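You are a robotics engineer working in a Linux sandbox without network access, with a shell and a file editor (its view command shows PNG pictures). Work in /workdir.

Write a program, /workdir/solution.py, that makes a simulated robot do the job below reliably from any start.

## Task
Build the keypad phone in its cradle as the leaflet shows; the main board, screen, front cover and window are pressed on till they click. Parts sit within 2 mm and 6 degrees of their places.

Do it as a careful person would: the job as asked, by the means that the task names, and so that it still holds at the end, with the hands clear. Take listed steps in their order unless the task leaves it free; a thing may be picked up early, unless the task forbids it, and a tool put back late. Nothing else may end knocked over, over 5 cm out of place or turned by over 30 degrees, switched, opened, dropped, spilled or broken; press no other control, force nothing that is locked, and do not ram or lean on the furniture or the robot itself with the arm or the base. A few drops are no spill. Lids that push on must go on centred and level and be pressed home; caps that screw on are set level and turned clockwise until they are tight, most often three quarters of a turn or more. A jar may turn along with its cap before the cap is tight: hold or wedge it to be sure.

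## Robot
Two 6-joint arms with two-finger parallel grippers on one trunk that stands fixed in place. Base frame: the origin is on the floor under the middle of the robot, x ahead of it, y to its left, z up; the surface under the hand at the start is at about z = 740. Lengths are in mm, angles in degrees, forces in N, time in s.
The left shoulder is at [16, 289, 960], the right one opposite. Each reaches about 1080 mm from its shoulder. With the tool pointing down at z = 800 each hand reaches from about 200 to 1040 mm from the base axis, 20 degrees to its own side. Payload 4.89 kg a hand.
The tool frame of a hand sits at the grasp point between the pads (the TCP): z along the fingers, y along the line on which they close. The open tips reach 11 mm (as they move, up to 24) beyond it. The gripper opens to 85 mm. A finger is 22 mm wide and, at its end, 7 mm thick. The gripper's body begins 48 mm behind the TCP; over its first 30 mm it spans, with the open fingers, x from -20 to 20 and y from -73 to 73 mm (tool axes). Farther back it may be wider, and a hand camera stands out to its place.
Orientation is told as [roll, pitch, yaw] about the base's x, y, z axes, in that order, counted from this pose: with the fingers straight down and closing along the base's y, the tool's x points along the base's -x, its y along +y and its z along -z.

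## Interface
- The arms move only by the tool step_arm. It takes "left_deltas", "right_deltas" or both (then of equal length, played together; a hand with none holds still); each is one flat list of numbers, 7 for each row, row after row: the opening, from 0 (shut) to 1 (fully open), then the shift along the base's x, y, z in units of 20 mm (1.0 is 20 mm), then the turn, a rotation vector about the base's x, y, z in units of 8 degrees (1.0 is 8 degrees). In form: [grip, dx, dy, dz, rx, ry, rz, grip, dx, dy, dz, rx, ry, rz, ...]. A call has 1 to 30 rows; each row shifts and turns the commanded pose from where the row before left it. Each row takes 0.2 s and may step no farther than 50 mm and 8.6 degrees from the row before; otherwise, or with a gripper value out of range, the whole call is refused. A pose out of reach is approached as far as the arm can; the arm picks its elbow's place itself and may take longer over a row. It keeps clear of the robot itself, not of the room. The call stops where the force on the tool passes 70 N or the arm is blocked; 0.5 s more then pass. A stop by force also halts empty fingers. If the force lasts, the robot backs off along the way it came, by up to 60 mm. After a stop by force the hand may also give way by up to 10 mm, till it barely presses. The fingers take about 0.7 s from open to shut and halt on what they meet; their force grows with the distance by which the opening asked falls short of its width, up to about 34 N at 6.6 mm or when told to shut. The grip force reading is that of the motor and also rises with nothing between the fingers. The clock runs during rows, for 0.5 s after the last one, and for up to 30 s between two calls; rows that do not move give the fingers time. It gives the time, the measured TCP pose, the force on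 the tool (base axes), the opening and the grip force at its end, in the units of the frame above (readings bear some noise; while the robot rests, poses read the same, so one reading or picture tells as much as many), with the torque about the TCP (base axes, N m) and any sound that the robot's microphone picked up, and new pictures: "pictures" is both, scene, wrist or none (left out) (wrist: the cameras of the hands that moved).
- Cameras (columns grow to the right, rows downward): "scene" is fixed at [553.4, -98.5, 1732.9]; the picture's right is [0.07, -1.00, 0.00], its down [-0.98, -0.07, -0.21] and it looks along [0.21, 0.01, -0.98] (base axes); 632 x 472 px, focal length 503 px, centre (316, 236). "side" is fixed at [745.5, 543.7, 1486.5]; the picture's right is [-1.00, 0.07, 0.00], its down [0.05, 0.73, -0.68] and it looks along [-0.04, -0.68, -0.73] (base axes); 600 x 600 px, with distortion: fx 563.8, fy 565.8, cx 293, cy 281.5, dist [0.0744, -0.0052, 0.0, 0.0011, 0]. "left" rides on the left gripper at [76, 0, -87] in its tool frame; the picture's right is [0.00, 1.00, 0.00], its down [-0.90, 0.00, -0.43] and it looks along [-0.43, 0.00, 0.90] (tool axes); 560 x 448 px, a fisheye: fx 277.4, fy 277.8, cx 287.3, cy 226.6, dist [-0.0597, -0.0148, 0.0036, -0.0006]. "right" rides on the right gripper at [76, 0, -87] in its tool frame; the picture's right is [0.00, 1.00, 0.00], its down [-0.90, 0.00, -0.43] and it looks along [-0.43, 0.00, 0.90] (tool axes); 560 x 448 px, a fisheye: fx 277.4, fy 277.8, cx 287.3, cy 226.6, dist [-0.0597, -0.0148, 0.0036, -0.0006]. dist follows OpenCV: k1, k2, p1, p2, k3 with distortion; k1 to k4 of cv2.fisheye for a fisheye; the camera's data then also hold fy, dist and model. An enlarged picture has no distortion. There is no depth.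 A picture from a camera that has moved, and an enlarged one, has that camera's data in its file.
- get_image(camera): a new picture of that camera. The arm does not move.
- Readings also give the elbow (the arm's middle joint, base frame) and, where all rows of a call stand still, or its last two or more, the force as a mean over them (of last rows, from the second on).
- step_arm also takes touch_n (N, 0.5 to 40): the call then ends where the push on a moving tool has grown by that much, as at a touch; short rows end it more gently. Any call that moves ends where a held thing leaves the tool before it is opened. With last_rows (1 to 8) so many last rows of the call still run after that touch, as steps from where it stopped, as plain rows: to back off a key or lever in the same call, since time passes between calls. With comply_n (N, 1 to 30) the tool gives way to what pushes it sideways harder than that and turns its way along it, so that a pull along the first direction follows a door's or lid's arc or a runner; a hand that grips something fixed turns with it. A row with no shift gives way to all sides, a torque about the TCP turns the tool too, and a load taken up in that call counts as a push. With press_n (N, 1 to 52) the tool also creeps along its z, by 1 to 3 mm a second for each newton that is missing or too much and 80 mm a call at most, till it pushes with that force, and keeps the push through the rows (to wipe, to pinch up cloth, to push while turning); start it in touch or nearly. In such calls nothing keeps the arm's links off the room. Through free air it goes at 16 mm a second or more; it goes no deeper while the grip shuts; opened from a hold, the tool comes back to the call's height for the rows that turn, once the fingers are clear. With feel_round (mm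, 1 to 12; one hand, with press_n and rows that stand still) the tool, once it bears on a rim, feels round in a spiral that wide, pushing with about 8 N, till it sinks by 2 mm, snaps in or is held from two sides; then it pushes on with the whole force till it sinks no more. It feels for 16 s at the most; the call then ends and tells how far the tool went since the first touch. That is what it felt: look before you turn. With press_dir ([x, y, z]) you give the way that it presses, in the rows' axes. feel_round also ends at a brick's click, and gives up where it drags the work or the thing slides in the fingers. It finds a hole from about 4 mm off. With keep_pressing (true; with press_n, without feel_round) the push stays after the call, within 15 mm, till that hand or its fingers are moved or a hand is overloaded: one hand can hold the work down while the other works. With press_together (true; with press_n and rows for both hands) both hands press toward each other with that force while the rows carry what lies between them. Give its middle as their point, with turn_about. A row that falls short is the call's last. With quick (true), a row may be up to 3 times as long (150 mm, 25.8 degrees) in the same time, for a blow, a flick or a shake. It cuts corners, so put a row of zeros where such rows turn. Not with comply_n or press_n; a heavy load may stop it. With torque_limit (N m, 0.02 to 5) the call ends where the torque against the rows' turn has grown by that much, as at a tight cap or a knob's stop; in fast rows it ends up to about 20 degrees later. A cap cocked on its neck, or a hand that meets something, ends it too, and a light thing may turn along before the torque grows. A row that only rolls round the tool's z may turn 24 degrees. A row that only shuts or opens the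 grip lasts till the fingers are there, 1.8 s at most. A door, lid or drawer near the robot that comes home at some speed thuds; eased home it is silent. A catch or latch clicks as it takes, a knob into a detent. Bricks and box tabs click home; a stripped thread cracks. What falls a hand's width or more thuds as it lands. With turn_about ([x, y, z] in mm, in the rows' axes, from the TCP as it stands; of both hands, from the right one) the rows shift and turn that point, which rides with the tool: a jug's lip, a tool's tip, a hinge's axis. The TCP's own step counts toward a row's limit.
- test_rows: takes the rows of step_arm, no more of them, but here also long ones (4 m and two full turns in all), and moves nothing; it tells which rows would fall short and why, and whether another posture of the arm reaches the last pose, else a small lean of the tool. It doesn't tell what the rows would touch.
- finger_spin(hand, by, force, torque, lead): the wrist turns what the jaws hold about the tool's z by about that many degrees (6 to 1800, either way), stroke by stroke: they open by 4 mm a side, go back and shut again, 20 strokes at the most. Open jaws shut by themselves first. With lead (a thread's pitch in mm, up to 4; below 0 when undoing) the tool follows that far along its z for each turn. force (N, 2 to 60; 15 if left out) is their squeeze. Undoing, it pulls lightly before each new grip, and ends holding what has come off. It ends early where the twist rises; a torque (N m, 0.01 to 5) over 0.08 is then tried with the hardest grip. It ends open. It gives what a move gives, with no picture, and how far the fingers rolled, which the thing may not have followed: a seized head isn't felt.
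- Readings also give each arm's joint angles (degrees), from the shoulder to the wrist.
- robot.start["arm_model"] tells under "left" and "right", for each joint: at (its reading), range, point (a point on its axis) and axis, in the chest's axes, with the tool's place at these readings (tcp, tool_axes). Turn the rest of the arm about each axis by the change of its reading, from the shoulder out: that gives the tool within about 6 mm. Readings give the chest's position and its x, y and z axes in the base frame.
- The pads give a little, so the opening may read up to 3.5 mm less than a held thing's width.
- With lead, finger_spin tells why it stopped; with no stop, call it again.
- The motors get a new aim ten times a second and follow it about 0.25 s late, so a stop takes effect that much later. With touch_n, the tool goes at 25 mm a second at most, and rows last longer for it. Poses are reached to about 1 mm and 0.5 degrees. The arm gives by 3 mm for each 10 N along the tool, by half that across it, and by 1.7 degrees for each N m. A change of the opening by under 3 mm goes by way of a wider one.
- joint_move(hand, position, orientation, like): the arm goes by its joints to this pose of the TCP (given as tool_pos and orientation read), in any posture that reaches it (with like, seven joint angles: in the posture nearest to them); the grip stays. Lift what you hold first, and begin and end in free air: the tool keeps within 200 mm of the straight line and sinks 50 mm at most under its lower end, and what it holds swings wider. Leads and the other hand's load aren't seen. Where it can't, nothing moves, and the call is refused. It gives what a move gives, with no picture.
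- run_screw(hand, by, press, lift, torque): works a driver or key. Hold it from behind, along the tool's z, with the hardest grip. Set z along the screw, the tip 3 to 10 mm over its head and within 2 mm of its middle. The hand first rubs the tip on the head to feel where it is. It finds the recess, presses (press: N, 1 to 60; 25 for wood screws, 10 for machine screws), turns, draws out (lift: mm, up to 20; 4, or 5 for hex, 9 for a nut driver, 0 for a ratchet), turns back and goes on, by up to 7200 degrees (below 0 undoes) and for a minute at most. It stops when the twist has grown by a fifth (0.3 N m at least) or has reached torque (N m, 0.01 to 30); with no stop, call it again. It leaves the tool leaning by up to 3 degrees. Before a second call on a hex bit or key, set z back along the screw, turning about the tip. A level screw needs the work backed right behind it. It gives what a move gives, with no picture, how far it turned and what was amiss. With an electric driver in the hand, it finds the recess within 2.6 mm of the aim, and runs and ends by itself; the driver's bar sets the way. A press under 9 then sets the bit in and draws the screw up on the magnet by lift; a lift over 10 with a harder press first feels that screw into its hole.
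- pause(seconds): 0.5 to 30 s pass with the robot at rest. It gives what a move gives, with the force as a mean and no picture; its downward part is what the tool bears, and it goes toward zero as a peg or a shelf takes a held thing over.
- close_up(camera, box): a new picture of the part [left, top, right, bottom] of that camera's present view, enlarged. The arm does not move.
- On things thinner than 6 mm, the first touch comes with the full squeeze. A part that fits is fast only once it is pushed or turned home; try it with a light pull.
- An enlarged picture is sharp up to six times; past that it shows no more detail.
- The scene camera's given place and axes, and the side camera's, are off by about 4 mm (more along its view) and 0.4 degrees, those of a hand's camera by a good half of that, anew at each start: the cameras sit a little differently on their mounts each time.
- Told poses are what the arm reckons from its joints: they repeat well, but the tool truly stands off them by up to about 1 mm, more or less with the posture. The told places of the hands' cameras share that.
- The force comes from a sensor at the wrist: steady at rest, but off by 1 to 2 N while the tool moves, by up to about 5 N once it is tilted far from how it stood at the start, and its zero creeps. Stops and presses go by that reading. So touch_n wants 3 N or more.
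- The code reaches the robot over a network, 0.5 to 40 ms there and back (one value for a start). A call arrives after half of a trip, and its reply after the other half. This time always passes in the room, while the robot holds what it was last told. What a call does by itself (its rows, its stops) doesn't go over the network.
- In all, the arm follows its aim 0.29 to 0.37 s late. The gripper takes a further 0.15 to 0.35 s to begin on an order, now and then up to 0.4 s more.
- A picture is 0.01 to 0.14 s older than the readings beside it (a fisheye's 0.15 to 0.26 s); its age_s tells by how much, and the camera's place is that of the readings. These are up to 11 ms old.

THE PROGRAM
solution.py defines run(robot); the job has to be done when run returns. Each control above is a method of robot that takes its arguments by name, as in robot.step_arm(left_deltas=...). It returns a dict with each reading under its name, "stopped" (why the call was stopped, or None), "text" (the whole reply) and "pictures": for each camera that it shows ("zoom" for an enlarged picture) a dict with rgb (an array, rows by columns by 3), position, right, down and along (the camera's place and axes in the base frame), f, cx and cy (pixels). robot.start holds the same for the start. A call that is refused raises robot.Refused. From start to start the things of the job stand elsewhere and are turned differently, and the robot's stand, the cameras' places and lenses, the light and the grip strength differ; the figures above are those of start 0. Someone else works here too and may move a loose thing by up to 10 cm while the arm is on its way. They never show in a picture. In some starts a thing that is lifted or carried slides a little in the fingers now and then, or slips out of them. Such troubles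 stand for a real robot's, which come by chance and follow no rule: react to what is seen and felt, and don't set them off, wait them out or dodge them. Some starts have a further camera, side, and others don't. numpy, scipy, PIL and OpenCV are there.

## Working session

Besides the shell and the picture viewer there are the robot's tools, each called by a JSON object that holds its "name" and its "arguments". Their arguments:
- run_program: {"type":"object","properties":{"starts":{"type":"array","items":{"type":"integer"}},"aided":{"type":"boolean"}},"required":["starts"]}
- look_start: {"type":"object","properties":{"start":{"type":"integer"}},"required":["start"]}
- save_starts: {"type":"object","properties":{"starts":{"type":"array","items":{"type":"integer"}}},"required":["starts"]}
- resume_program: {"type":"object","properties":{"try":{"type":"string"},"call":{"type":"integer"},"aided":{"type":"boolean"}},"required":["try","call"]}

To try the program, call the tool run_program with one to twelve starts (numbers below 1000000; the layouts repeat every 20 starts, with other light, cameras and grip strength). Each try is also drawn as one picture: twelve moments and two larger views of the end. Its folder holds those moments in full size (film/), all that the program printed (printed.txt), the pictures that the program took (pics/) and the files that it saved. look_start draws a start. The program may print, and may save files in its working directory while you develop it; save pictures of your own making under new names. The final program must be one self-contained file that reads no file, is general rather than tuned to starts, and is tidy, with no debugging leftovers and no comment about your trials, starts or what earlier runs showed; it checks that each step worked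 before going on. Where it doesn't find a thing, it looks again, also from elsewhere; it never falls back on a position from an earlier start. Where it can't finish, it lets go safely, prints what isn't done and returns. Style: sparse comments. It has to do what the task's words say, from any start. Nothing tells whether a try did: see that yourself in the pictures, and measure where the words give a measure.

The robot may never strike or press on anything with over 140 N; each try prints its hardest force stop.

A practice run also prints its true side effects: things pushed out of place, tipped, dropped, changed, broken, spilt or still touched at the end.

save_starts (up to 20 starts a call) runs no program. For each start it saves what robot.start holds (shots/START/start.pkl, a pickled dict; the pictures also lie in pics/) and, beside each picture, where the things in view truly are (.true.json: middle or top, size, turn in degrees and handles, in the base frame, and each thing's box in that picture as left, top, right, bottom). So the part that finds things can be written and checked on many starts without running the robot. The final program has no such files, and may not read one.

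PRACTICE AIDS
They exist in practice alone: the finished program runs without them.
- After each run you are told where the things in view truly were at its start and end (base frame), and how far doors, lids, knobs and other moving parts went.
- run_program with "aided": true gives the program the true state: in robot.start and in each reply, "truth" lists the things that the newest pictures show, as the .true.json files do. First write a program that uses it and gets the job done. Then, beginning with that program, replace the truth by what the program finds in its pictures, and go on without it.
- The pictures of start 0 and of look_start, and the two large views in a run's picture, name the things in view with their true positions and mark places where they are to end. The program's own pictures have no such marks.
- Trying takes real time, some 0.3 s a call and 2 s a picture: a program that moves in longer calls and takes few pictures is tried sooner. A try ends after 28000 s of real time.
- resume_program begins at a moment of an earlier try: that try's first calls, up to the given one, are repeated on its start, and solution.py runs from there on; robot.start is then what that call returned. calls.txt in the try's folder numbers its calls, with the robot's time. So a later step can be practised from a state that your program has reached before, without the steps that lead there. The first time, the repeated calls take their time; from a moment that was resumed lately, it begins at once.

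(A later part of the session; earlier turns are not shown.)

```bash
cd /workdir && sed -n 1,340p parts/e_job.py
```

```text
# ---------------------------------------------------------------- the job

FOUND = 0.45  # the least likeness at which a thing counts as seen
SURE = 0.75   # the likeness at which a search ends
NEAR = 7.0    # a part that lies this near to its seat is slid there, not picked up again


class Grip(NamedTuple):
    turn: float   # of the fingers on the part
    shift: float  # along the pads, from the part's middle to theirs
    width: float
    tips: float   # height of the fingertips over the part's underside
    room: float = 9  # the fingers come down this much wider than the part
    lean: float = 0  # leaning pads pinch a thin part with their corners
    roll: float = 0  # keeps the fingers upright on a part that lies aslant

    @property
    def pose(self):
        lower_edge = frame(z=-self.width / 2 * abs(np.tan(np.radians(self.roll))))
        return frame(yaw=self.turn) @ frame(self.shift, roll=self.roll) @ lower_edge

    def likeness(self, other):
        return 0.6 * (self.turn == other.turn) + 0.5 * (self.lean == other.lean) + 0.5 * (self.shift == other.shift)

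    def heights(self, place, points):
        """For those points that lie in the way of the fingers, the height at which the tips clear them."""
        x, y, z = apply(np.linalg.inv(place @ self.pose), points).T
        behind = np.abs(y) - (self.width + self.room) / 2  # behind the open pad
        swept = (np.abs(x) < (20 if self.lean else 11.8)) & (np.abs(y) > self.width / 2 - 0.2) & (behind < 12)
        slope = np.where(x * self.lean > 0, 1.5, 0.6 * bool(self.lean))
        return (z - slope * np.maximum(np.abs(x) - 1, 0) - 4.5 * (behind > 7.7))[swept]


def usual_grip(part):
    return Grip(part.turn, part.shift, *part.grip)


def other_grips(part, place):
    """Grips for a part that has fallen; a small one turns square as the fingers shut on it askew."""
    for turn in (0, 30, 60, 90, 120, 150) if part.round else (0, 90):
        length, width = part.size[1::-1] if turn == 90 else part.size[:2]
        if width > 70:
            continue
        reach = max(10.3, length / 2 + 7) if length < 16 else max(7.5, length / 2 - 9)
        slant = numbers(place @ frame(yaw=turn))[5]
        for shift, roll in product(reach * np.array([0, -0.5, 0.5, -1, 1]), {0, -round(slant) * (abs(slant) > 6)}):
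            grip = Grip(turn, shift, width * np.cos(np.radians(roll)), part.grip[1] - 2.5, room=6, roll=roll)
            yield grip
            if abs(shift) < length / 2 - 2:
                yield from (grip._replace(lean=lean) for lean in (-32, 32))
            if part.small and not part.round:
                yield from (grip._replace(turn=turn + skew, room=4 + length / 3) for skew in (-20, 20))


class Job:
    def __init__(self, robot):
        self.arms = [Arm(robot, 'left'), Arm(robot, 'right')]
        self.arm = self.arms[0]  # the one at work; the other is parked
        self.places = {}         # where each thing was last seen
        self.homes = {}          # the stands on which the parts came
        self.built = []
        self.phone = np.eye(4)   # it has some play in the cradle
        self.before = None       # a view of the phone without the present part
        self.tried = []          # what has failed on that part as it lies
        self.lost = None         # where it was last known to be, while it is sought
        self.decoys = []         # where something else has passed for it
        self.clearing = frame()  # where tumbled parts are rolled upright

    def is_fast(self, part):
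        """A new part needs a snap of its own, and so does each catch that was heard to pop open."""
        snaps = sum(arm.sounds.count('snap') - arm.sounds.count('pop') for arm in self.arms)
        return part.clicks and snaps >= (0 if part in self.built else 1)

    def use(self, arm):
        for other in self.arms:
            if other is not arm:
                other.park()
        self.arm = arm

    def nearest_arm(self, point):
        return max(self.arms, key=lambda arm: arm.spare_reach(point))

    def seat_of(self, part):
        return self.phone @ part.place

    # ------------------------------------------------------------ finding things

    def overlook(self, place, radius):
        self.use(self.nearest_arm(place[:3, 3]))
        self.arm.travel(self.arm.within_reach(frame(*place[:3, 3] + (-40, 0, 1.5 * radius))), 85.0)
        return self.arm.look(around(place[:3, 3], radius))

    def others(self, part):
        return {other: place for other, place in self.places.items() if other != part and other not in self.built}

    def sight(self, view, part, tile, radius, **options):
        """Likeness and pose of the part on the bench, whichever way up it lies."""
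        stands = [(other, home) for other, home in self.homes.items() if other != part and other.small]
        options['taken'] = [*self.others(part).items(), *stands, *((part, place) for place in self.decoys[-3:])]
        return recognise(view, part, lambda form: spot(view, form, tile, radius, **options))[:2]

    def at_hand(self, place):
        """What lies far from the cradle belongs to other jobs."""
        return np.linalg.norm((place - self.places.get(CRADLE, place))[:2, 3]) < 500

    def survey(self, parts, xs, ys):
        TAG[0] = 'survey'  #DEV
        tiles = [frame(x, y, TABLE + 7, -90) for y in ys for x in xs]
        views = [self.overlook(tile, 190) for tile in tiles]
        missing = []
        for part in parts:
            matches = [self.sight(view, part, tile, 125) for view, tile in zip(views, tiles)]
            score, pose = max(((score * self.at_hand(pose), pose) for score, pose in matches), key=first)
            log('  seen', part.name, np.sort([m[0] for m in matches])[::-1][:4], numbers(pose)[:4])  #DEV
            if score > FOUND:
                self.places[part] = pose
            else:
                missing.append(part)
        return missing

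    def survey_kit(self):
        tray = self.trays()[0][0]
        view, tile = self.overlook(tray, 100), frame(*tray[:2, 3], TABLE + STAND_TOP + 0.5)
        for part in [part for part in ORDER if part.small]:
            score, pose = self.sight(view, part, tile, 95, height=0.5)
            log('  kit', part.name, round(score, 2), numbers(pose)[:4])  #DEV
            if score > 0.65:
                self.places[part] = self.homes[part] = heading(pose, yaw_of(tray), part.period)

    def find(self, parts):
        missing = self.survey(parts, (580, 800), (330, 110, -110, -330))
        if missing:
            missing = self.survey(missing, (470, 690, 890), (440, 220, 0.1, -220, -440))
        if missing:
            raise Trouble(f'the {missing[0].name} is not to be seen')

    def seek_on_phone(self, part):
        """Small parts resemble much of the phone, so they count only where its picture has changed."""
        cradle = self.places[CRADLE]
        view, middle = self.overlook(cradle, 100), raised(cradle, part.place[2, 3] + 1)
        tiles, radius = (changes(self.before, view, middle), 6) if part.small else ([middle], 85)
        log('  changes', [tile[:3, 3] for tile in tiles])  #DEV
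        return [recognise(view, part, lambda form: spot(view, form, tile, radius, height=4, lean=True))[:2]
                for tile in tiles]

    def seek(self, part):
        """Looks for a part about its last place, then all over the bench."""
        TAG[0] = 'seek ' + part.name  #DEV
        last = self.lost = self.places[part] if self.lost is None else self.lost
        matches = [(0.0, last)]
        if part is not CRADLE and CRADLE.covers(self.places[CRADLE], last[:3, 3], 70):
            matches += self.seek_on_phone(part)
        for x, y in ((0, 0), (0, 1), (0, -1), (-1, 0), (1, 0), (1, 1), (-1, 1), (-1, -1), (1, -1)):
            if max(map(first, matches)) > SURE:
                break
            tile = frame(last[0, 3] + 90 * x, last[1, 3] + 110 * y, TABLE + 8, yaw_of(last))
            view = self.overlook(tile, 100)
            matches.append(self.sight(view, part, tile, 100 - part.radius / 2, height=3, lean=not (part.small or x or y)))
        score, pose = max(matches, key=first)
        log('  seek', part.name, round(score, 2), numbers(pose), len(matches))  #DEV
        if score < FOUND:
            self.find([part])
        else:
            self.places[part] = heading(pose, yaw_of(last), 180) if part in (NUMBER_KEYS, CRADLE) else pose

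    def on_phone(self, place):
        return SHELL.covers(self.places[CRADLE], place[:3, 3], 2)

    def grounds(self, part, place):
        """The heights at which a small part may lie at this place."""
        top, point = self.places[CRADLE][2, 3], place[:3, 3]
        if self.on_phone(place):
            return top + part.place[2, 3] + np.array([1, 4.5])
        if CRADLE.covers(self.places[CRADLE], point):
            return top, top + 3
        if any(other.covers(pose, point) for other, pose in self.others(part).items()):
            return top - 5, top + 2
        if part in self.homes and np.linalg.norm((point - self.homes[part][:3, 3])[:2]) < 4:
            return top,
        floor = top - STAND_TOP + TRAY_TOP * any(inside(pose, size, point) for pose, size in self.trays())
        by_stand = part not in self.homes or any(other.covers(home, point) for other, home in self.homes.items())
        return (top, floor) if by_stand else (floor,)

    def match_small(self, view, part):
        """Its size in the picture tells too little about its height, so that goes by what it lies on."""
        pose = self.places[part]
        for _ in range(2):
            lean, guesses = self.on_phone(pose), [frame(*pose[:2, 3], z) for z in self.grounds(part, pose)]
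            score, pose, form = max((recognise(view, part, lambda form: pin_down(view, form, guess, 8, 180, 0.4, lean))
                                     for guess in guesses), key=first)
        return score, pose, form

    def match_large(self, view, part):
        last = self.places[part]
        matches = [aslant(view, part, last)] if tilt_of(last) > 3 else []
        for height in (0, 7, -7):
            if max(map(first, matches), default=0) < 0.8:
                matches.append(pin_down(view, part, raised(level(last), height), 12, 12, 4.0, part is not CRADLE))
        score, pose = max(matches, key=first)
        if part is NUMBER_KEYS and tilt_of(pose) < 3:  # its two ends differ only from close by
            turned = pin_down(view, part, pose @ frame(yaw=180), 4, 4, 4.0)
            return turned if turned[0] > score + 0.04 else (score, pose)
        return score, pose

    def locate(self, part, yaw):
        """A close look at a part; gives the view and the form in which it shows."""
        TAG[0] = 'locate ' + part.name  #DEV
        arm, last = self.arm, level(self.places[part])
        arm.travel(arm.within_reach(frame(*last[:2, 3], CRUISE, yaw) @ frame(40)), 0.0 if part.small else 60.0)
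        view = arm.look(part.surround(last, 16 if part.small else 12))
        if part.small:
            score, pose, form = self.match_small(view, part)
        else:
            score, pose, form = recognise(view, part, lambda form: self.match_large(view, form))
        log('  locate', part.name, round(score, 2), numbers(pose), 'moved', numbers(between(last, pose))[:4], '' if form is part else form.size)  #DEV
        if score < FOUND:
            self.decoys += [last] * int(score < FOUND / 2 and self.lost is not None)
            self.seek(part)
            if score < FOUND / 2 or form.apart(pose, self.places[part]) > min(8, part.radius / 3):
                raise Trouble(f'the {part.name} was not where it had been')
            self.use(arm)
        self.places[part] = heading(pose, yaw_of(last), form.period)
        self.lost, self.decoys = None, []
        return view, form

    def feel(self, tips):
        """How much higher than this pose the shut fingers touch."""
        goal, start = tips @ frame(z=tip_length(0)), max(tips[2, 3] + 11, TABLE + 26)
        self.arm.travel(raised(goal, start - tips[2, 3]), 0.0)
        if not self.arm.lower(start - TABLE + 2):
            raise Trouble('the fingers felt nothing')
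        return self.arm.measured[2] - goal[2, 3]

    def size_up(self, view, part):
        """Finds a part's height by touch, unless something higher is beside it, and with that its exact place."""
        pose, grip = self.places[part], usual_grip(part)
        if part.small and grip.width < 0.6 * max(part.size[:2]):  # a narrow part rests steadier under crossed tips
            grip = grip._replace(turn=90 - grip.turn)
        tips, terrain = pose @ frame(*part.feel, yaw_of(self.hold_for(part, grip))), self.terrain(part)
        if part.small and (terrain[inside(tips, (24, 17), terrain), 2] > tips[2, 3] + 0.5).any():
            log('  not felt')  #DEV
            return
        excess = self.feel(tips)
        self.arm.rise(8)
        if pose[2, 3] + excess < TABLE - 1.8:
            raise Trouble(f'the {part.name} was not under the fingers')
        ray = pose[:3, 3] - view.eye
        self.places[part], share = fit(view, part.edges, frame(*ray * excess / ray[2]) @ pose, part.flat)
        log('  felt', round(excess, 2), 'pose', numbers(self.places[part]), round(share, 2))  #DEV

    def calibrate(self, arm):
        """Finds how the hand's camera sits, from a touch on the cradle and from views round it."""
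        views, matches = [], []
        for yaw in (-90, 90, 0):
            self.use(arm)
            self.locate(CRADLE, yaw)
            arm.move(arm.within_reach(frame(*self.places[CRADLE][:2, 3], CRUISE - 10, yaw) @ frame(15)))
            views.append(arm.look(CRADLE.surround(self.places[CRADLE], 2)))
            pose, share = fit(views[-1], CRADLE.edges, self.places[CRADLE], (3, 3, 3, 3, 1, 1))
            if share < 0.7:
                raise Trouble('the cradle does not show clearly')
            matches.append(match_edges(views[-1], CRADLE.edges, pose, 0.4))
        pose[2, 3] = TABLE + STAND_TOP
        pose = level(raised(pose, self.feel(frame(*pose[:3, 3]))))

        def errors(x):
            for view in views:
                view.set_mount(x[6:])
            return np.concatenate([edge_errors(v, m, pose @ frame(*x[:6])) for v, m in zip(views, matches)])

        x = np.zeros(12)
        for scale in (4, 1, 0.25):
            x = improve(errors, x, np.array([9, 9, 0.002, 5, 0.01, 0.01, 4, 4, 4, 0.002, 0.4, 0.4]), scale)
        log('CAL', arm.name, 'mount', x[6:], 'pose', numbers(pose @ frame(*x[:6])), 'median', np.median(np.abs(errors(x))).round(3))  #DEV
        if np.median(np.abs(errors(x))) > 0.25:
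            raise Trouble('the views of the cradle do not agree')
        arm.mount = x[6:]
        arm.cradle = self.places[CRADLE] = level(pose @ frame(*x[:6]))

    def see_phone(self, part):
        """The present pose of the part's seat, from a picture of the cradle and what it holds."""
        arm, host = self.arm, part.host
        seat = arm.cradle @ self.seat_of(part)
        corners = CRADLE.surround(arm.cradle, 1)
        view = arm.look(corners[np.linalg.norm(corners - seat[:3, 3], axis=1) < 105])
        boxes = [other.box(arm.cradle @ self.seat_of(other)) for other in self.built]
        boxes.append(part.box(seat if arm.held is None else arm.pose @ arm.held, 1.2))
        cradle = fit(view, CRADLE.edges, arm.cradle, (1, 1, 0.01, 0.5, 0.02, 0.02), 2.0, boxes)[0]
        if host is not CRADLE:
            sigma, above = (0.3, 0.3, 0.002, 0.2, 0.002, 0.002), boxes[self.built.index(host) + 1:]
            pose, share = max((fit(view, host.edges, cradle @ phone @ host.place, sigma, 1.0, above)
                               for phone in (self.phone, np.eye(4))), key=itemgetter(1))
            phone = between(cradle, pose) @ np.linalg.inv(host.place)
            log('  phone:', host.name, round(share, 2), numbers(phone)[[0, 1, 3]])  #DEV
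            if share > 0.5 and np.abs(phone[:2, 3]).max() < 1.2:
                self.phone = phone
        return cradle @ self.seat_of(part), view

    def see_hold(self, part):
        """Finds the part between the fingers; tells how far it is from where it was thought to be."""
        arm = self.arm
        guess = arm.pose @ arm.held
        view = arm.look(part.surround(guess, 6))
        spread, tilt = (0.4, 1.5) if part.turn else (1.5, 0.4), 0.3 if part.small else 1.0
        sigma = (*spread, (part.radius / 70) ** 2, part.turning / 6, tilt, tilt)
        slides = [(x, 0, 0) for x in (0, -1.5, 1.5, -3, 3)]
        if part.small:
            slides += [(x, yaw, 0) for x in (-1, 1) for yaw in (-12, -6, 6, 12) if not part.round]
        else:
            slides += [(x, 0, pitch) for x in (-2, 0, 2) for pitch in (-4, 4)]
        pads, matches = frame(z=2 - tip_length(arm.width)), []
        for x, yaw, pitch in slides:
            slid = arm.pose @ pads @ frame(x, 0, 0, yaw, pitch) @ between(pads, arm.held)
            pose, share = fit(view, part.edges, slid, sigma, 1.0)
            matches.append((share - 0.015 * np.linalg.norm((2 * x, yaw, pitch)), share, pose))
        _, share, pose = max(matches, key=first)
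        log('  in hand', round(share, 2), numbers(between(arm.pose, pose) @ np.linalg.inv(frame(yaw=yaw_of(arm.held)))) - (*arm.held[:3, 3], 0, 0, 0), 'w', arm.width, arm.reply[arm.name + '_grasp_force'])  #DEV
        if share < 0.5:
            return 0.0
        arm.held = between(arm.pose, pose)
        return part.apart(guess, pose)

    def inspect(self, part):
        """Finds a part on or by its seat; gives the pose of the seat."""
        TAG[0] = 'inspect ' + part.name  #DEV
        arm = self.arm
        seat = arm.cradle @ self.seat_of(part)
        arm.travel(arm.within_reach(frame(*seat[:2, 3], CRUISE, self.square_yaw(part)) @ frame(50)), 85.0)
        seat, view = self.see_phone(part)
        edges = part.edges[part.edges[:, 5] == 0]
        sigma = (1, 1, 0.05, part.turning, 0.1, 0.1)
        seated = fit(view, edges, seat, sigma, 1.0)
        astray = fit(view, edges, pin_down(view, part, seat, 8, 15, 1.0)[1], sigma, 1.0)
        pose, share = astray if astray[1] > seated[1] + 0.12 else seated
        log('  INSPECT', part.name, round(share, 2), round(crispness(view, part.mark, pose), 2), numbers(between(seat, pose))[[0, 1, 3]])  #DEV
        self.places[part] = pose
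        if share < 0.45 and not self.is_fast(part):
            self.seek(part)
        if part.tumbled and not marked(view, part, pose) and 'look' not in self.tried:
            self.tried.append('look')
```

```bash
cd /workdir && sed -n 341,660p parts/e_job.py
```

```text
            raise Trouble(f'the {part.name} does not show upright in its seat')
        return seat

    # ------------------------------------------------------------ handling

    def square_yaw(self, part):
        """The nearest yaw of the hand at which the fingers lie square to the part's seat."""
        yaws = wrap(yaw_of(self.places[CRADLE]) + part.turn + np.array([0, 180]))
        return min(yaws[np.abs(yaws) < 125], key=lambda yaw: abs(yaw - self.arm.aim[3]))

    def trays(self):
        """The pose and size of the two trays on which the parts came."""
        return [(frame(z=TRAY_TOP - STAND_TOP) @ self.homes[part] @ frame(x, y), size)
                for part, (x, y, *size) in TRAYS.items()]

    def terrain(self, part):
        """Points on all that is known to stand about the part."""
        cradle, middle = self.places[CRADLE], self.places[part][:2, 3]
        poses = {other: cradle @ self.seat_of(other) for other in self.built} | self.others(part)
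        flats = self.trays() + [(home, np.multiply(other.size[:2], 0.7)) for other, home in self.homes.items()]
        flats.append((frame(*middle, cradle[2, 3] - STAND_TOP - 1.5), (140, 140)))
        points = np.concatenate([apply(pose, other.relief) for other, pose in poses.items()]
                                + [apply(pose, slab(0, 0, 0, *size)) for pose, size in flats])
        return points[np.linalg.norm(points[:, :2] - middle, axis=1) < part.radius + 30]

    def choose_grip(self, part):
        """The usual grip, unless something is in the way of the fingers or it has failed."""
        place, usual, terrain = self.places[part], usual_grip(part), self.terrain(part)
        floor = -0.6 if place[2, 3] < TABLE + 7 else -9.0
        options = []
        for grip in (usual, *other_grips(part, place)):
            tips = max(grip.tips, floor, grip.heights(place, terrain).max(initial=-9) + 0.2)
            cost = max(0, tips - usual.tips) / 3 + 2 * max(0, tips - part.rim + (1.5 if grip.lean else 2.9))
            cost += sum(grip.likeness(old) for old in self.tried if isinstance(old, Grip))
            if grip is not usual:
                cost += 0.7 + 0.6 * abs(grip.shift) / part.radius + 0.5 * (grip.turn % 30 != 0) + 0.02 * abs(grip.lean)
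                cost += 0.4 * max(0, self.arm.strain(place @ self.hold_for(part, grip)) - 0.5)
            options.append((cost, grip._replace(tips=tips)))
        grip = min(options, key=first)[1]
        log('  grip', np.array(grip), 'costs', np.sort([o[0] for o in options])[:4], 'usual', round(options[0][0], 2))  #DEV
        self.tried.append(grip)
        return grip

    def hold_for(self, part, grip):
        """The hand's pose on the part; its camera looks at the phone from the middle if the wrist allows."""
        options = []
        for half in (0, 180):
            lean = -grip.lean if half and grip.lean < 45 else grip.lean  # a deep lean must lift the camera
            corner = grip.pose @ frame(0, 0, grip.tips, half, lean)
            hold = corner @ frame(-11 * np.sign(lean), 0, tip_length(grip.width))
            options.append((self.arm.strain(self.places[part] @ hold) + half / 180 * np.sign(part.seat[0]), hold))
        return min(options, key=first)[1]

    def pick(self, part, grip):
        arm, pose, width = self.arm, self.places[part], grip.width
        hold = self.hold_for(part, grip)
        goal = pose @ hold
        arm.travel(raised(goal, part.size[2] + 4), width + grip.room)
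        grounded = arm.lower(arm.aim[2] - goal[2, 3], step=2.0)
        if not grounded:
            arm.settle(goal, (2, 2, 0.25, 2, 2, 2))
        elif arm.measured[2] - goal[2, 3] + grip.tips > part.rim:
            raise Trouble(f'the fingers met something by the {part.name}')
        pose, share = fit(arm.look(part.surround(pose, 4)), part.edges, pose, part.flat)
        upright = grip.pose @ np.linalg.inv(grip._replace(roll=0).pose)
        held = between(arm.pose, pose @ upright)
        log('  open fingers', round(share, 2), numbers(held), 'grounded' * grounded)  #DEV
        if share < (0.45 if part.small else 0.2):
            raise Trouble(f'the {part.name} is not between the fingers')
        arm.set_opening(max(width - (5 if grounded else 3.5), 0.2))
        if not arm.gripping or not -(3.5 if grip.lean else 2) < arm.width - width < 2:
            arm.set_opening(width + grip.room)
            raise Trouble(f'the fingers missed the {part.name}')
        arm.held = between(hold, upright)
        arm.held[:3, 3] = held[0, 3], 0, held[2, 3]
        arm.carry = TABLE + (28 if part.small else 33)
        if part in self.homes and part.apart(self.homes[part], pose) < 8 and pose[2, 3] > TABLE + 8:
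            self.homes[part] = level(pose)
        self.tried = []
        arm.rise(12)

    def release(self):
        self.arm.held = None
        self.arm.set_opening(self.arm.width + 1.5)
        self.arm.rise(14)

    def set_down(self, part, pose):
        arm = self.arm
        pose = min((pose, pose @ frame(yaw=180)), key=lambda pose: arm.strain(pose @ np.linalg.inv(arm.held)))
        arm.travel(raised(pose, 7) @ np.linalg.inv(arm.held))
        arm.lower(7.5)
        self.places[part] = pose
        self.release()

    def bare_spot(self, part):
        """A place on the bare mat, within reach of both arms."""
        TAG[0] = 'bare spot ' + part.name  #DEV
        view = self.overlook(frame(640, np.sign(self.arm.shoulder[1]), TABLE), 190)
        yaw = yaw_of(self.places[CRADLE])
        spots = [frame(x, y, TABLE, yaw) for x in range(540, 760, 20) for y in range(-140, 160, 20)]

        def merit(place):
            points = np.concatenate([part.surround(place, margin) for margin in (-2, 5, 15, 25, 35, 45)])
            spare = min(arm.spare_reach(place[:3, 3]) for arm in self.arms)
            return coloured(view, points, ['green']).mean() + min(spare, 60) / 500

        return max(spots, key=merit)

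    def shift(self, part, grip, goal):
        self.pick(part, grip)
        self.set_down(part, goal)

    def roll(self, part, form):
        """Rolls a tumbled part on to its next side, on the bare mat and always the same way round."""
        arm, place, turn = self.arm, self.places[form], 90 - form.turn
        if form.round:
            place = self.places[form] = frame(*place[:3, 3], yaw_of(self.clearing) - turn)
        off = between(self.clearing, place)
        if self.tried or np.linalg.norm(off[:3, 3]) > 30 or abs(wrap(yaw_of(off) + turn, 180)) > 15:
            x, y = self.bare_spot(form)[:2, 3]
            yaw = np.copysign(85, arm.shoulder[1]) + y / 10  # leaning across the arm keeps the wrist high
            self.clearing = frame(x, y, TABLE, yaw)
            self.shift(form, self.choose_grip(form), self.clearing @ frame(yaw=-turn))
            return
        self.tried.append('roll')
        before, after = (58, -18) if len(part.tumbled) > 1 else (68, -42)  # a flat part passes its edge in one go
        self.pick(form, Grip(turn, 0, max(form.size[:2]), -0.6, lean=before))
        corner = frame(*place[:3, 3], arm.aim[3], after) @ frame(-11, 0, tip_length(arm.width))
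        arm.move(raised(corner, 18 - after / 4))
        arm.lower(18)
        self.release()

    def place(self, part):
        TAG[0] = 'place ' + part.name  #DEV
        arm, above = self.arm, frame(z=part.hover)
        arm.travel(arm.cradle @ self.seat_of(part) @ above @ np.linalg.inv(arm.held))
        self.see_hold(part)
        seat = self.see_phone(part)[0]
        angle = np.degrees(0.2 / part.radius)
        for _ in range(3):
            arm.settle(seat @ above @ np.linalg.inv(arm.held), (0.25, 0.25, 1, angle, 2 * angle, 2 * angle))
            if self.see_hold(part) < 0.45:
                break
        goal = numbers(seat @ frame(z=part.drop) @ np.linalg.inv(arm.held))
        touched = arm.lower(part.hover - part.drop)
        for attempt in range(4 * part.small):
            miss = arm.measured - goal
            if np.abs(miss[:2]).max() < 0.28 + 0.05 * attempt:
                break
            arm.follow([arm.aim + [0, 0, 2, 0, 0, 0], arm.aim + [*miss[:2] * -0.8, 4, 0, 0, 0]])
            touched = arm.lower(arm.aim[2] - goal[2])
        log('  DOWN', part.name, touched, numbers(between(seat, arm.pose @ arm.held)), 'F', arm.force)  #DEV
        if not arm.gripping:
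            raise Trouble(f'the {part.name} slipped')
        self.release()

    def press_home(self, part, seat, slack):
        """Tells whether the part has clicked, or lies as low as it should."""
        arm = self.arm
        excess = self.feel(frame(*apply(seat, part.press), self.square_yaw(part)))
        log('  TAP', part.name, round(excess, 2), self.is_fast(part))  #DEV
        if not part.clicks:
            arm.rise(8)
            return excess < 1.3 + slack
        for force in (8, 15, 24):
            arm.wait(5, press_n=force)
            log('  press', force, round(arm.tip_height - apply(seat, part.press)[2], 2), arm.force, self.is_fast(part))  #DEV
            if self.is_fast(part) or excess > 2.5:
                break
        arm.back_off()
        return self.is_fast(part)

    def refasten(self, part):
        if not self.is_fast(part) and not self.press_home(part, self.arm.cradle @ self.seat_of(part), 0):
            print('A catch has popped open and was not heard to take again.')

    def coax(self, part, seat, radius):
        """Slides the part to its seat under the fingertips, and rubs it round there."""
        arm, yaw = self.arm, self.square_yaw(part)
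        off = between(seat, self.places[part])
        turn = wrap(yaw_of(off), part.period)
        start = apply(seat @ frame(*off[:2, 3], 0, turn), part.press)
        excess = self.feel(frame(*start, yaw + turn))
        log('  COAX', part.name, numbers(off), 'excess', round(excess, 2))  #DEV
        end = arm.aim + [*(apply(seat, part.press) - start)[:2], 0, -turn, 0, 0]
        ring = [end + [radius * np.cos(a), radius * np.sin(a), 0, 0, 0, 0] for a in np.arange(13) * np.pi / 6]
        if not self.is_fast(part):
            arm.play([*np.linspace(arm.aim, end, 10), *ring, end, end], press_n=3)
        arm.back_off()

    def secure(self, part):
        """Presses the part home, and makes sure that it is."""
        for attempt in range(4):
            seat = self.inspect(part)
            astray = part.apart(seat, self.places[part])
            if (astray < 1.3 + 0.25 * attempt or self.is_fast(part)) and self.press_home(part, seat, 0.15 * attempt):
                return
            if astray > NEAR or attempt == 3:
                break
            self.coax(part, seat, 1.1 + 0.5 * attempt)
        self.tried.append('coax')
        raise Trouble(f'the {part.name} is not in its seat')

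    def recover(self, part):
        """Frees the hand, and finds the part again if it has fallen."""
        arm = self.arm
        arm.aim = arm.measured.copy()
        if arm.held is None:
            arm.back_off(15)
        elif arm.gripping:
            self.set_down(part, self.places[part])
        else:
            self.places[part], arm.held = arm.pose @ arm.held, None
            arm.back_off(15)
            self.seek(part)

    def fetch(self, part):
        """Brings the part to its seat, by way of other places if it can't be taken there in the usual grip."""
        seat = self.places[CRADLE] @ self.seat_of(part)

        def spare(arm):
            return min(arm.spare_reach(seat[:3, 3]), arm.spare_reach(self.places[part][:3, 3]))

        form, self.clearing = part, frame()
        for _ in range(16):
            if form is part:
                self.places[part] = heading(self.places[part], yaw_of(seat), max(part.period, 90))
                arm = max((arm for arm in self.arms if arm.cradle is not None), key=spare)
                self.use(arm if spare(arm) > 3 else self.nearest_arm(self.places[part][:3, 3]))
            view, form = self.locate(part, yaw_of(self.places[part] @ self.hold_for(part, usual_grip(part))))
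            self.size_up(view, form)
            if form is not part:
                self.roll(part, form)
                continue
            near = part.apart(seat, self.places[part]) < NEAR
            if near and (self.places[part][2, 3] < seat[2, 3] + 0.8 or 'coax' not in self.tried):
                return
            grip = self.choose_grip(part)
            if self.arm is arm and spare(arm) > 3 and grip == usual_grip(part)._replace(tips=grip.tips):
                self.pick(part, grip)
                self.place(part)
                return
            stand = part.rim < 2 and self.arm.spare_reach(self.homes[part][:3, 3]) > 3 and spare(arm) > 3
            self.shift(part, grip, self.homes[part] if stand else self.bare_spot(part))
        raise Trouble(f'the {part.name} would not lie right')

    def fit_in(self, part):
        log('PART', part.name)  #DEV
        if part.small and self.before is None:
            self.before = self.overlook(self.places[CRADLE], 100)
        if part not in self.places:
            self.places[part] = self.trays()[0][0]
            self.seek(part)
        if not self.is_fast(part):
            self.fetch(part)
        self.secure(part)
        if SCREEN in self.built:
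            self.refasten(SCREEN)

    def persist(self, step, thing):
        troubled = False
        for _ in range(10):
            try:
                if troubled:
                    self.recover(thing)
                return step(thing)
            except Trouble as trouble:
                print(f'Trouble: {trouble}.')
                log('TROUBLE', trouble)  #DEV
                troubled = True
        raise Trouble('it gave up')

    def build(self):
        self.persist(self.find, [CRADLE] + [part for part in ORDER if not part.small])
        self.places[CRADLE] = heading(self.places[CRADLE], -90, 180)
        self.places[NUMBER_KEYS] = heading(self.places[NUMBER_KEYS], yaw_of(self.places[SCREEN]), 180)
        for part in (BATTERY, BOARD, SCREEN, CALL_KEYS, NUMBER_KEYS, WINDOW):
            self.homes[part] = frame(*self.places[part][:2, 3], TABLE + STAND_TOP, yaw_of(self.places[part]))
        for arm in self.arms:
            if arm.spare_reach(self.places[CRADLE][:3, 3]) > 5:
                self.persist(self.calibrate, arm)
        self.survey_kit()
        self.assemble(ORDER)
        self.arm.park()
        self.refasten(WINDOW)

    def assemble(self, parts):
        for part in parts:
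            state(self, part)  #DEV
            self.tried, self.before = [], None
            self.persist(self.fit_in, part)
            self.built.append(part)
            for arm in self.arms:
                arm.sounds = ''

    def clear_hands(self):
        for arm in sorted(self.arms, key=lambda arm: arm is not self.arm):
            with suppress(Trouble):
                if arm.held is not None:
                    arm.lower(40)
                    arm.held = None
                    arm.set_opening(arm.width + 6)
                    arm.back_off(15)
            with suppress(Trouble):
                arm.park()


def run(robot):
    job = Job(robot)
    try:
        job.build()
    except (Trouble, robot.Refused) as trouble:
        print(f'Stopped: {trouble}.')
    finally:  #DEV
        dump()  #DEV
    job.clear_hands()
    left = [part.name for part in ORDER if part not in job.built]
    print(f'Not built in: {", ".join(left)}.' if left else 'The phone is built.')
```

```bash
cd /workdir && cat parts/a_geom.py parts/b_parts.py
```

```text
"""Builds the keypad phone in its cradle, guided by the hand cameras and by touch."""
from contextlib import suppress
from dataclasses import dataclass
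from itertools import product
from operator import itemgetter
from typing import NamedTuple

import cv2
import numpy as np
from scipy.spatial.transform import Rotation
import pickle, time  #DEV

TABLE = 740.0
CAMERA = np.array([-76.0, 0.0, 87.0])  # in the hand frame: z up, y along the closing line

first = itemgetter(0)


# ---------------------------------------------------------------- geometry

def frame(x=0.0, y=0.0, z=0.0, yaw=0.0, pitch=0.0, roll=0.0):
    pose = np.eye(4)
    pose[:3, :3] = Rotation.from_euler('xyz', [roll, pitch, yaw], degrees=True).as_matrix()
    pose[:3, 3] = x, y, z
    return pose


def apply(pose, points):
    return np.asarray(points, float) @ pose[:3, :3].T + pose[:3, 3]


def between(a, b):
    return np.linalg.inv(a) @ b


def inside(pose, size, points):
    """Whether the points lie over or under a rectangle at this pose."""
    return (2 * np.abs(apply(np.linalg.inv(pose), points)[..., :2]) < size).all(-1)


def yaw_of(pose):
    return np.degrees(np.arctan2(pose[1, 0], pose[0, 0]))


def tilt_of(pose):
    return np.degrees(np.arccos(min(1.0, pose[2, 2])))


def level(pose):
    return frame(*pose[:3, 3], yaw_of(pose))


def raised(pose, height):
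    return frame(z=height) @ pose


def wrap(angle, period=360.0):
    return (angle + period / 2) % period - period / 2


def heading(pose, yaw, period):
    """Of the turns of a pose by whole periods, the one nearest to this yaw."""
    turn = yaw_of(pose) - yaw
    return pose @ frame(yaw=wrap(turn, period) - turn)


def tip_length(width):
    """How far the fingertips reach below the TCP at this opening."""
    return np.sqrt(57.2 ** 2 - (width / 2 - 5.5) ** 2) - 32.95


# An edge point is x, y, z, its outward normal, facing and contrast. Facing 1 counts only where
# the normal points to the camera, -1 where it points away. Contrast 1 is brighter inside.

def rect(x, y, z, length, width, radius=0.0, facing=0, contrast=0, sides='xXyY', step=None):
    step = step or np.clip(np.sqrt(length * width) / 9, 1.0, 4.0)
    points = []
    for side in sides:
        nx, ny = {'x': (-1, 0), 'X': (1, 0), 'y': (0, -1), 'Y': (0, 1)}[side]
        half = (width if nx else length) / 2 - max(radius, 0.4)
        count = max(1, round(2 * half / step))
        for t in ((np.arange(count) + 0.5) / count * 2 - 1) * half:
            points.append([nx * length / 2 + abs(ny) * t, ny * width / 2 + abs(nx) * t, nx, ny])
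    count = int(radius * 1.6 / step) if len(sides) == 4 else 0
    for angle in (np.arange(4 * count) + 0.5) * np.pi / 2 / max(count, 1):
        c, s = np.cos(angle), np.sin(angle)
        points.append([np.sign(c) * (length / 2 - radius) + radius * c,
                       np.sign(s) * (width / 2 - radius) + radius * s, c, s])
    return np.array([[x + u, y + v, z, nx, ny, facing, contrast] for u, v, nx, ny in points])


def disc(x, y, z, radius, count, facing=0, contrast=0):
    angles = np.arange(count) * 2 * np.pi / count
    return np.array([[x + radius * c, y + radius * s, z, c, s, facing, contrast]
                     for c, s in zip(np.cos(angles), np.sin(angles))])


def slab(x, y, z, length, width):
    """Points all over a level rectangle."""
    xs, ys = (np.linspace(-side / 2, side / 2, int(side / 2) + 2) for side in (length, width))
    return np.array([(x + u, y + v, z) for u in xs for v in ys])


def block(length, width, height, radius):
    return [rect(0, 0, height, length, width, radius), rect(0, 0, 0, length, width, radius, facing=1)]


# ---------------------------------------------------------------- the parts

THIRDS = (-1, 0, 1)


@dataclass(eq=False)
class Part:
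    """Measures are in the part's frame: x to the phone's top end, z up from its underside.

    A part and its tumbled forms count as the same key.
    """
    name: str
    size: tuple
    outline: list         # edges that show from afar
    detail: list          # edges that show from close by
    colours: list         # x, y, z and colour of patches that tell it from other things
    host: object = None   # the part that it sits on, at seat
    seat: tuple = (0, 0, 0)
    grip: tuple = (0, 0)  # width between the fingers, height of their tips
    rim: float = None     # the thickness of its edge, where that is less than its height
    turn: float = 0       # 0: the fingers close along y, 90: along x
    shift: float = 0      # along x, from its middle to that of the fingers
    hover: float = 8      # height over the seat at which it is lined up
    drop: float = 0.5     # height at which it is let go, before the fingers meet a rim
    period: float = 360   # it looks the same after this turn
    feel: tuple = None    # a flat spot at which to feel its height
    press: tuple = None   # where the fingertips press it home
    clicks: bool = False
    relief: list = None   # points on its top, where that is not flat
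    body: str = None      # the colour of a block that can tumble; its last outline marks its top

    def __post_init__(self):
        self.place = self.host.place @ frame(*self.seat) if self.host else np.eye(4)  # in the finished phone
        self.mark = self.outline[-1]
        self.edges = np.concatenate(self.outline + self.detail)
        self.outline = np.concatenate(self.outline)
        self.radius = np.hypot(*self.size[:2]) / 2
        self.small = self.radius < 15
        self.round = self.period < 5
        self.turning = 0.02 if self.round else 3.0  # how far a fit may turn it
        self.flat = (2, 2, 0.002, self.turning, 0.01, 0.01)  # the spread of a fit at a known height
        self.rim = self.rim or self.size[2]
        self.feel = self.feel or (0, 0, self.size[2])
        self.press = self.press or (self.feel[0] + self.shift, *self.feel[1:])
        self.relief = np.concatenate(self.relief or [slab(0, 0, self.size[2], *self.size[:2])])
        x, y, z = self.size
        sizes = [self.size] if self.rim < z else [(x, z, y) if x >= y else (z, y, x), self.size]
        self.tumbled = [self.plain(*size) for size in sizes if self.body]

    def __eq__(self, other):
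        return self.name == other.name

    def __hash__(self):
        return hash(self.name)

    def plain(self, x, y, z):
        """The part as it shows on its side or face down."""
        patches = [(x * i / 4, y * j / 4, z, self.body) for i in THIRDS for j in THIRDS]
        foot = self.size[2] - self.rim
        outline = [rect(0, 0, z, x, y, 0.7), rect(0, 0, foot, x, y, 0.7, facing=1)]
        if self.round:
            outline = [disc(0, 0, z, x / 2, 36, contrast=-1), disc(0, 0, foot, x / 2, 28, facing=1)]
        return Part(self.name, (x, y, z), outline, [], patches, grip=(min(x, y), max(z - 3.4, -0.3)),
                    turn=90 * (x < y), period=self.period if x == y else 180)

    def apart(self, a, b):
        """How far its corners lie apart, seen from above, in two poses."""
        off = between(a, b)
        return np.hypot(*off[:2, 3]) + self.radius * np.radians(abs(wrap(yaw_of(off), self.period)))

    def box(self, pose, margin=0.6):
        x, y, z = self.size
        return pose, (-x / 2 - margin, -y / 2 - margin, 0), (x / 2 + margin, y / 2 + margin, z)

    def surround(self, pose, margin):
        return apply(pose, rect(0, 0, self.size[2] / 2, *np.add(self.size[:2], 2 * margin), step=4)[:, :3])

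    def covers(self, pose, point, margin=0.0):
        return inside(pose, np.add(self.size[:2], 2 * margin), point)


CRADLE = Part(
    'cradle', (156, 76, 0), [rect(0, 0, 0, 156, 76, 5.2)],
    [disc(x, 0, 1.5, 3.4, 10) for x in (-71.1, 71.1)],
    [(x, y, 0, 'tan') for x in (-66, 0, 66) for y in (-31, 31)], period=180)
SHELL = Part(
    'back shell', (118, 50, 5.7),
    [rect(0, 0, 4.2, 118.4, 50.25, 8.1), disc(38.7, 0, 1.5, 3, 14, contrast=-1), disc(19.1, -8, 3.9, 9.35, 20)],
    [rect(0, 0, 5.7, 111.6, 43.5, 4.8), rect(0, 0, 5.7, 114, 45.8, 6), disc(19.1, -8, 3.9, 10.5, 20),
     *[disc(19.1 + 4 * i, 4 * j - 8, 1.5, 0.65, 4, contrast=-1) for i in THIRDS for j in THIRDS],
     *[disc(52.1 * i, 15.1 * i, 6.8, 2.35, 10) for i in (-1, 1)]],
    [(-35, 0, 1.5, 'blue'), (-10, 0, 1.5, 'blue'), (38, 13, 1.5, 'blue'), (38, -13, 1.5, 'blue')],
    CRADLE, grip=(50, 1.3), feel=(-12, 0, 1.5),
    relief=[slab(0, 0, 3, 124, 56), slab(0, 0, 4, 118, 50), rect(0, 0, 5.7, 113, 45, 5.5, step=1.5)[:, :3],
            *[slab(51.8 * i, 15 * j, 11 if i != j else 7.1, 3, 3) for i in (-1, 1) for j in (-1, 1)]])
BATTERY = Part(
    'battery', (53, 34, 5),
    [*block(53, 34, 5, 1), rect(23.04, 0, 5, 6, 32.5, contrast=-1, sides='x', step=2)],
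    [rect(23.04, 0, 5, 6, 32.5, contrast=-1, sides='XyY', step=1.5)],
    [(0, 14.5, 5, 'yellow'), (0, -14.5, 5, 'yellow'), (23, 11, 5, 'black'), (23, -11, 5, 'black'),
     (23, 0, 5, 'gold')],
    SHELL, (-21.9, 0, 1.5), (34, 1.8), drop=2.7)
MOTOR = Part(
    'vibration motor', (14, 7, 4.76), [*block(14, 7, 4.76, 1.1), rect(0, 0, 4.76, 9.13, 4.16)], [],
    [(5.8, 0, 4.76, 'red'), (-5.8, 0, 4.76, 'red'), (0, 0, 4.76, 'dull')],
    SHELL, (19, 13, 1.5), (7, 2.0), drop=1.6, period=180, body='red')
SPEAKER = Part(
    'loudspeaker', (18.1, 18.1, 4.7),
    [disc(0, 0, 2.86, 9.05, 28), disc(0, 0, 0, 9.05, 28, facing=1), disc(0, 0, 4.7, 5.65, 24, contrast=1)], [],
    [(7.6, 0, 2.9, 'black'), (-7.6, 0, 2.9, 'black'), (0, 7.6, 2.9, 'black'), (0, -7.6, 2.9, 'black'),
     (0, 0, 4.7, 'dull')],
    SHELL, (19, -8, 1.5), (18.1, -0.3), rim=2.9, drop=4.5, period=1, body='coal')
TORCH = Part(
    'torch lamp', (6.1, 13, 4.7), [*block(6.1, 13, 4.7, 1), disc(0, 0, 4.7, 2.09, 12)], [],
    [(0, 0, 4.7, 'yellow'), (0, 4.5, 4.7, 'grey'), (0, -4.5, 4.7, 'grey')],
    SHELL, (51, 0, 1.5), (6.1, 1.9), turn=90, drop=1.7, period=180, body='grey')
LENS = Part(
    'camera', (11, 11, 5), [*block(11, 11, 5, 0.66), rect(0, 0, 5, 7.15, 7.15)], [],
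    [(x, y, 5, 'gold') for x in (-2, 2) for y in (-2, 2)],
    SHELL, (38.7, 0, 1.5), (11, 2.2), shift=-1.7, drop=2.4, period=90, body='dull')
BOARD = Part(
    'main board', (112, 45, 2.9),
    [rect(0, 0, 1.2, 112, 45, 5.7),
     *[disc(x, 12.04 * j, 1.2, 2.52, 6, contrast=1) for x in (-43.14, -35.62, -28.1, -20.58, -7.53) for j in THIRDS]],
    [disc(51.77 * i, -15 * i, 1.2, 1.57, 8) for i in (-1, 1)],
    [(52, 11, 1.2, 'green'), (-31.9, 6, 1.2, 'green'), (-31.9, -6, 1.2, 'green'), (-28.1, 0, 1.2, 'yellow')],
    SHELL, (0, 0, 7.3), (45, -3.2), rim=1.2, drop=2, feel=(18, 0, 1.2), clicks=True)
SCREEN = Part(
    'screen', (46, 36, 3.2),
    [*block(46, 36, 3.2, 0.6), rect(2.49, 0, 3.2, 37.47, 32.36), rect(-20.31, 0, 3.2, 5.29, 22.3, step=2)], [],
    [(-20.3, 6, 3.2, 'orange'), (-20.3, -6, 3.2, 'orange')],
    BOARD, (24.2, 0, 1.2), (36, 0), drop=2, clicks=True)
MIC = Part(
    'microphone', (5.08, 12, 3), [*block(5.08, 12, 3, 1.6), disc(0, 0, 3, 1.54, 12, contrast=-1)], [],
    [(0, 3.8, 3, 'orange'), (0, -3.8, 3, 'orange'), (0, 0, 3, 'black')],
    BOARD, (-52.4, -4, 1.2), (5.08, 0.1), turn=90, drop=1.1, period=180, body='orange')
EARPIECE = Part(
    'earpiece', (5.67, 14.1, 2.75), [*block(5.67, 14.1, 2.75, 1.6), rect(0, 0, 2.75, 2.97, 10.2, contrast=1)], [],
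    [(0, 6.1, 2.75, 'black'), (0, -6.1, 2.75, 'black'), (0, 0, 2.75, 'dull')],
    BOARD, (52.3, 0.1, 1.2), (14.1, -0.1), shift=7.3, drop=1.9, period=180, body='coal')
CALL_KEYS = Part(
    'call keypad', (13, 40, 5.56),
    [*block(13, 40, 2.7, 1.6), disc(0, 0, 5.56, 3.03, 14, contrast=-1),
     *[rect(0, 12.6 * j, 5.56, 10.15, 10.93 if j else 13.14, 3, step=1.7) for j in THIRDS]], [],
    [(0, 12.6, 5.56, 'green'), (0, -12.6, 5.56, 'red'), (0, 0, 5.56, 'black')],
    BOARD, (-7.3, 0, 1.2), (40, -0.4), rim=2.7, shift=-3, drop=2.4, body='dull')
NUMBER_KEYS = Part(
    'number keypad', (31.7, 39.9, 5.45),
    [*block(31.7, 39.9, 2.65, 1.6),
     *[rect(0.62 + 7.33 * (i - 1.5), 12 * j, 5.45, 6.96, 11.62, 1.5, contrast=1, step=3)
       for i in range(4) for j in THIRDS]], [],
    [(x, y, 5.45, 'grey') for x in (-10, 11) for y in (-15.5, 15.5)],
    BOARD, (-31.7, 0, 1.2), (39.9, -0.4), rim=2.7, drop=2.4)
COVER = Part(
    'front cover', (118, 50, 9.2),
    [rect(0, 0, 9.2, 118, 50, 8.1), rect(-24.33, 0, 9.2, 44.6, 37, 1), rect(25.93, 0, 9.2, 37, 31.9, 1),
     rect(53.04, 0, 9.2, 1.7, 12.2, contrast=-1, step=1.5)],
    [rect(0, 0, 0, 118, 50, 8.1, facing=1)],
    [(-53, 10, 9.2, 'red'), (-53, -10, 9.2, 'red'), (53, 14, 9.2, 'red'), (53, -14, 9.2, 'red')],
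    SHELL, (0, 0, 4.2), (50, 3.5), hover=13, feel=(-24, 21.7, 9.2), press=(11.5, 0, 9.9), clicks=True)
WINDOW = Part(
    'window', (46, 40, 1.5),
    [rect(0, 0, 0, 46, 40, contrast=-1), rect(0, 0, 0, 38.5, 32.44, contrast=1)], [],
    [(21.1, 0, 1.5, 'black'), (-21.1, 0, 1.5, 'black'), (0, 18.1, 1.5, 'black'), (0, -18.1, 1.5, 'black')],
    COVER, (25.8, 0, 9.2), (40, -2.1), drop=3, period=180, clicks=True)

ORDER = [SHELL, BATTERY, MOTOR, SPEAKER, TORCH, LENS, BOARD, SCREEN, MIC, EARPIECE, CALL_KEYS, NUMBER_KEYS,
         COVER, WINDOW]
TRAYS = {BATTERY: (0, -88, 140, 250), SCREEN: (28, -85, 150, 250)}  # middle and size, seen from a part on each
TRAY_TOP, STAND_TOP = 3.7, 11  # over the mat; the cradle is as high as the stands
```

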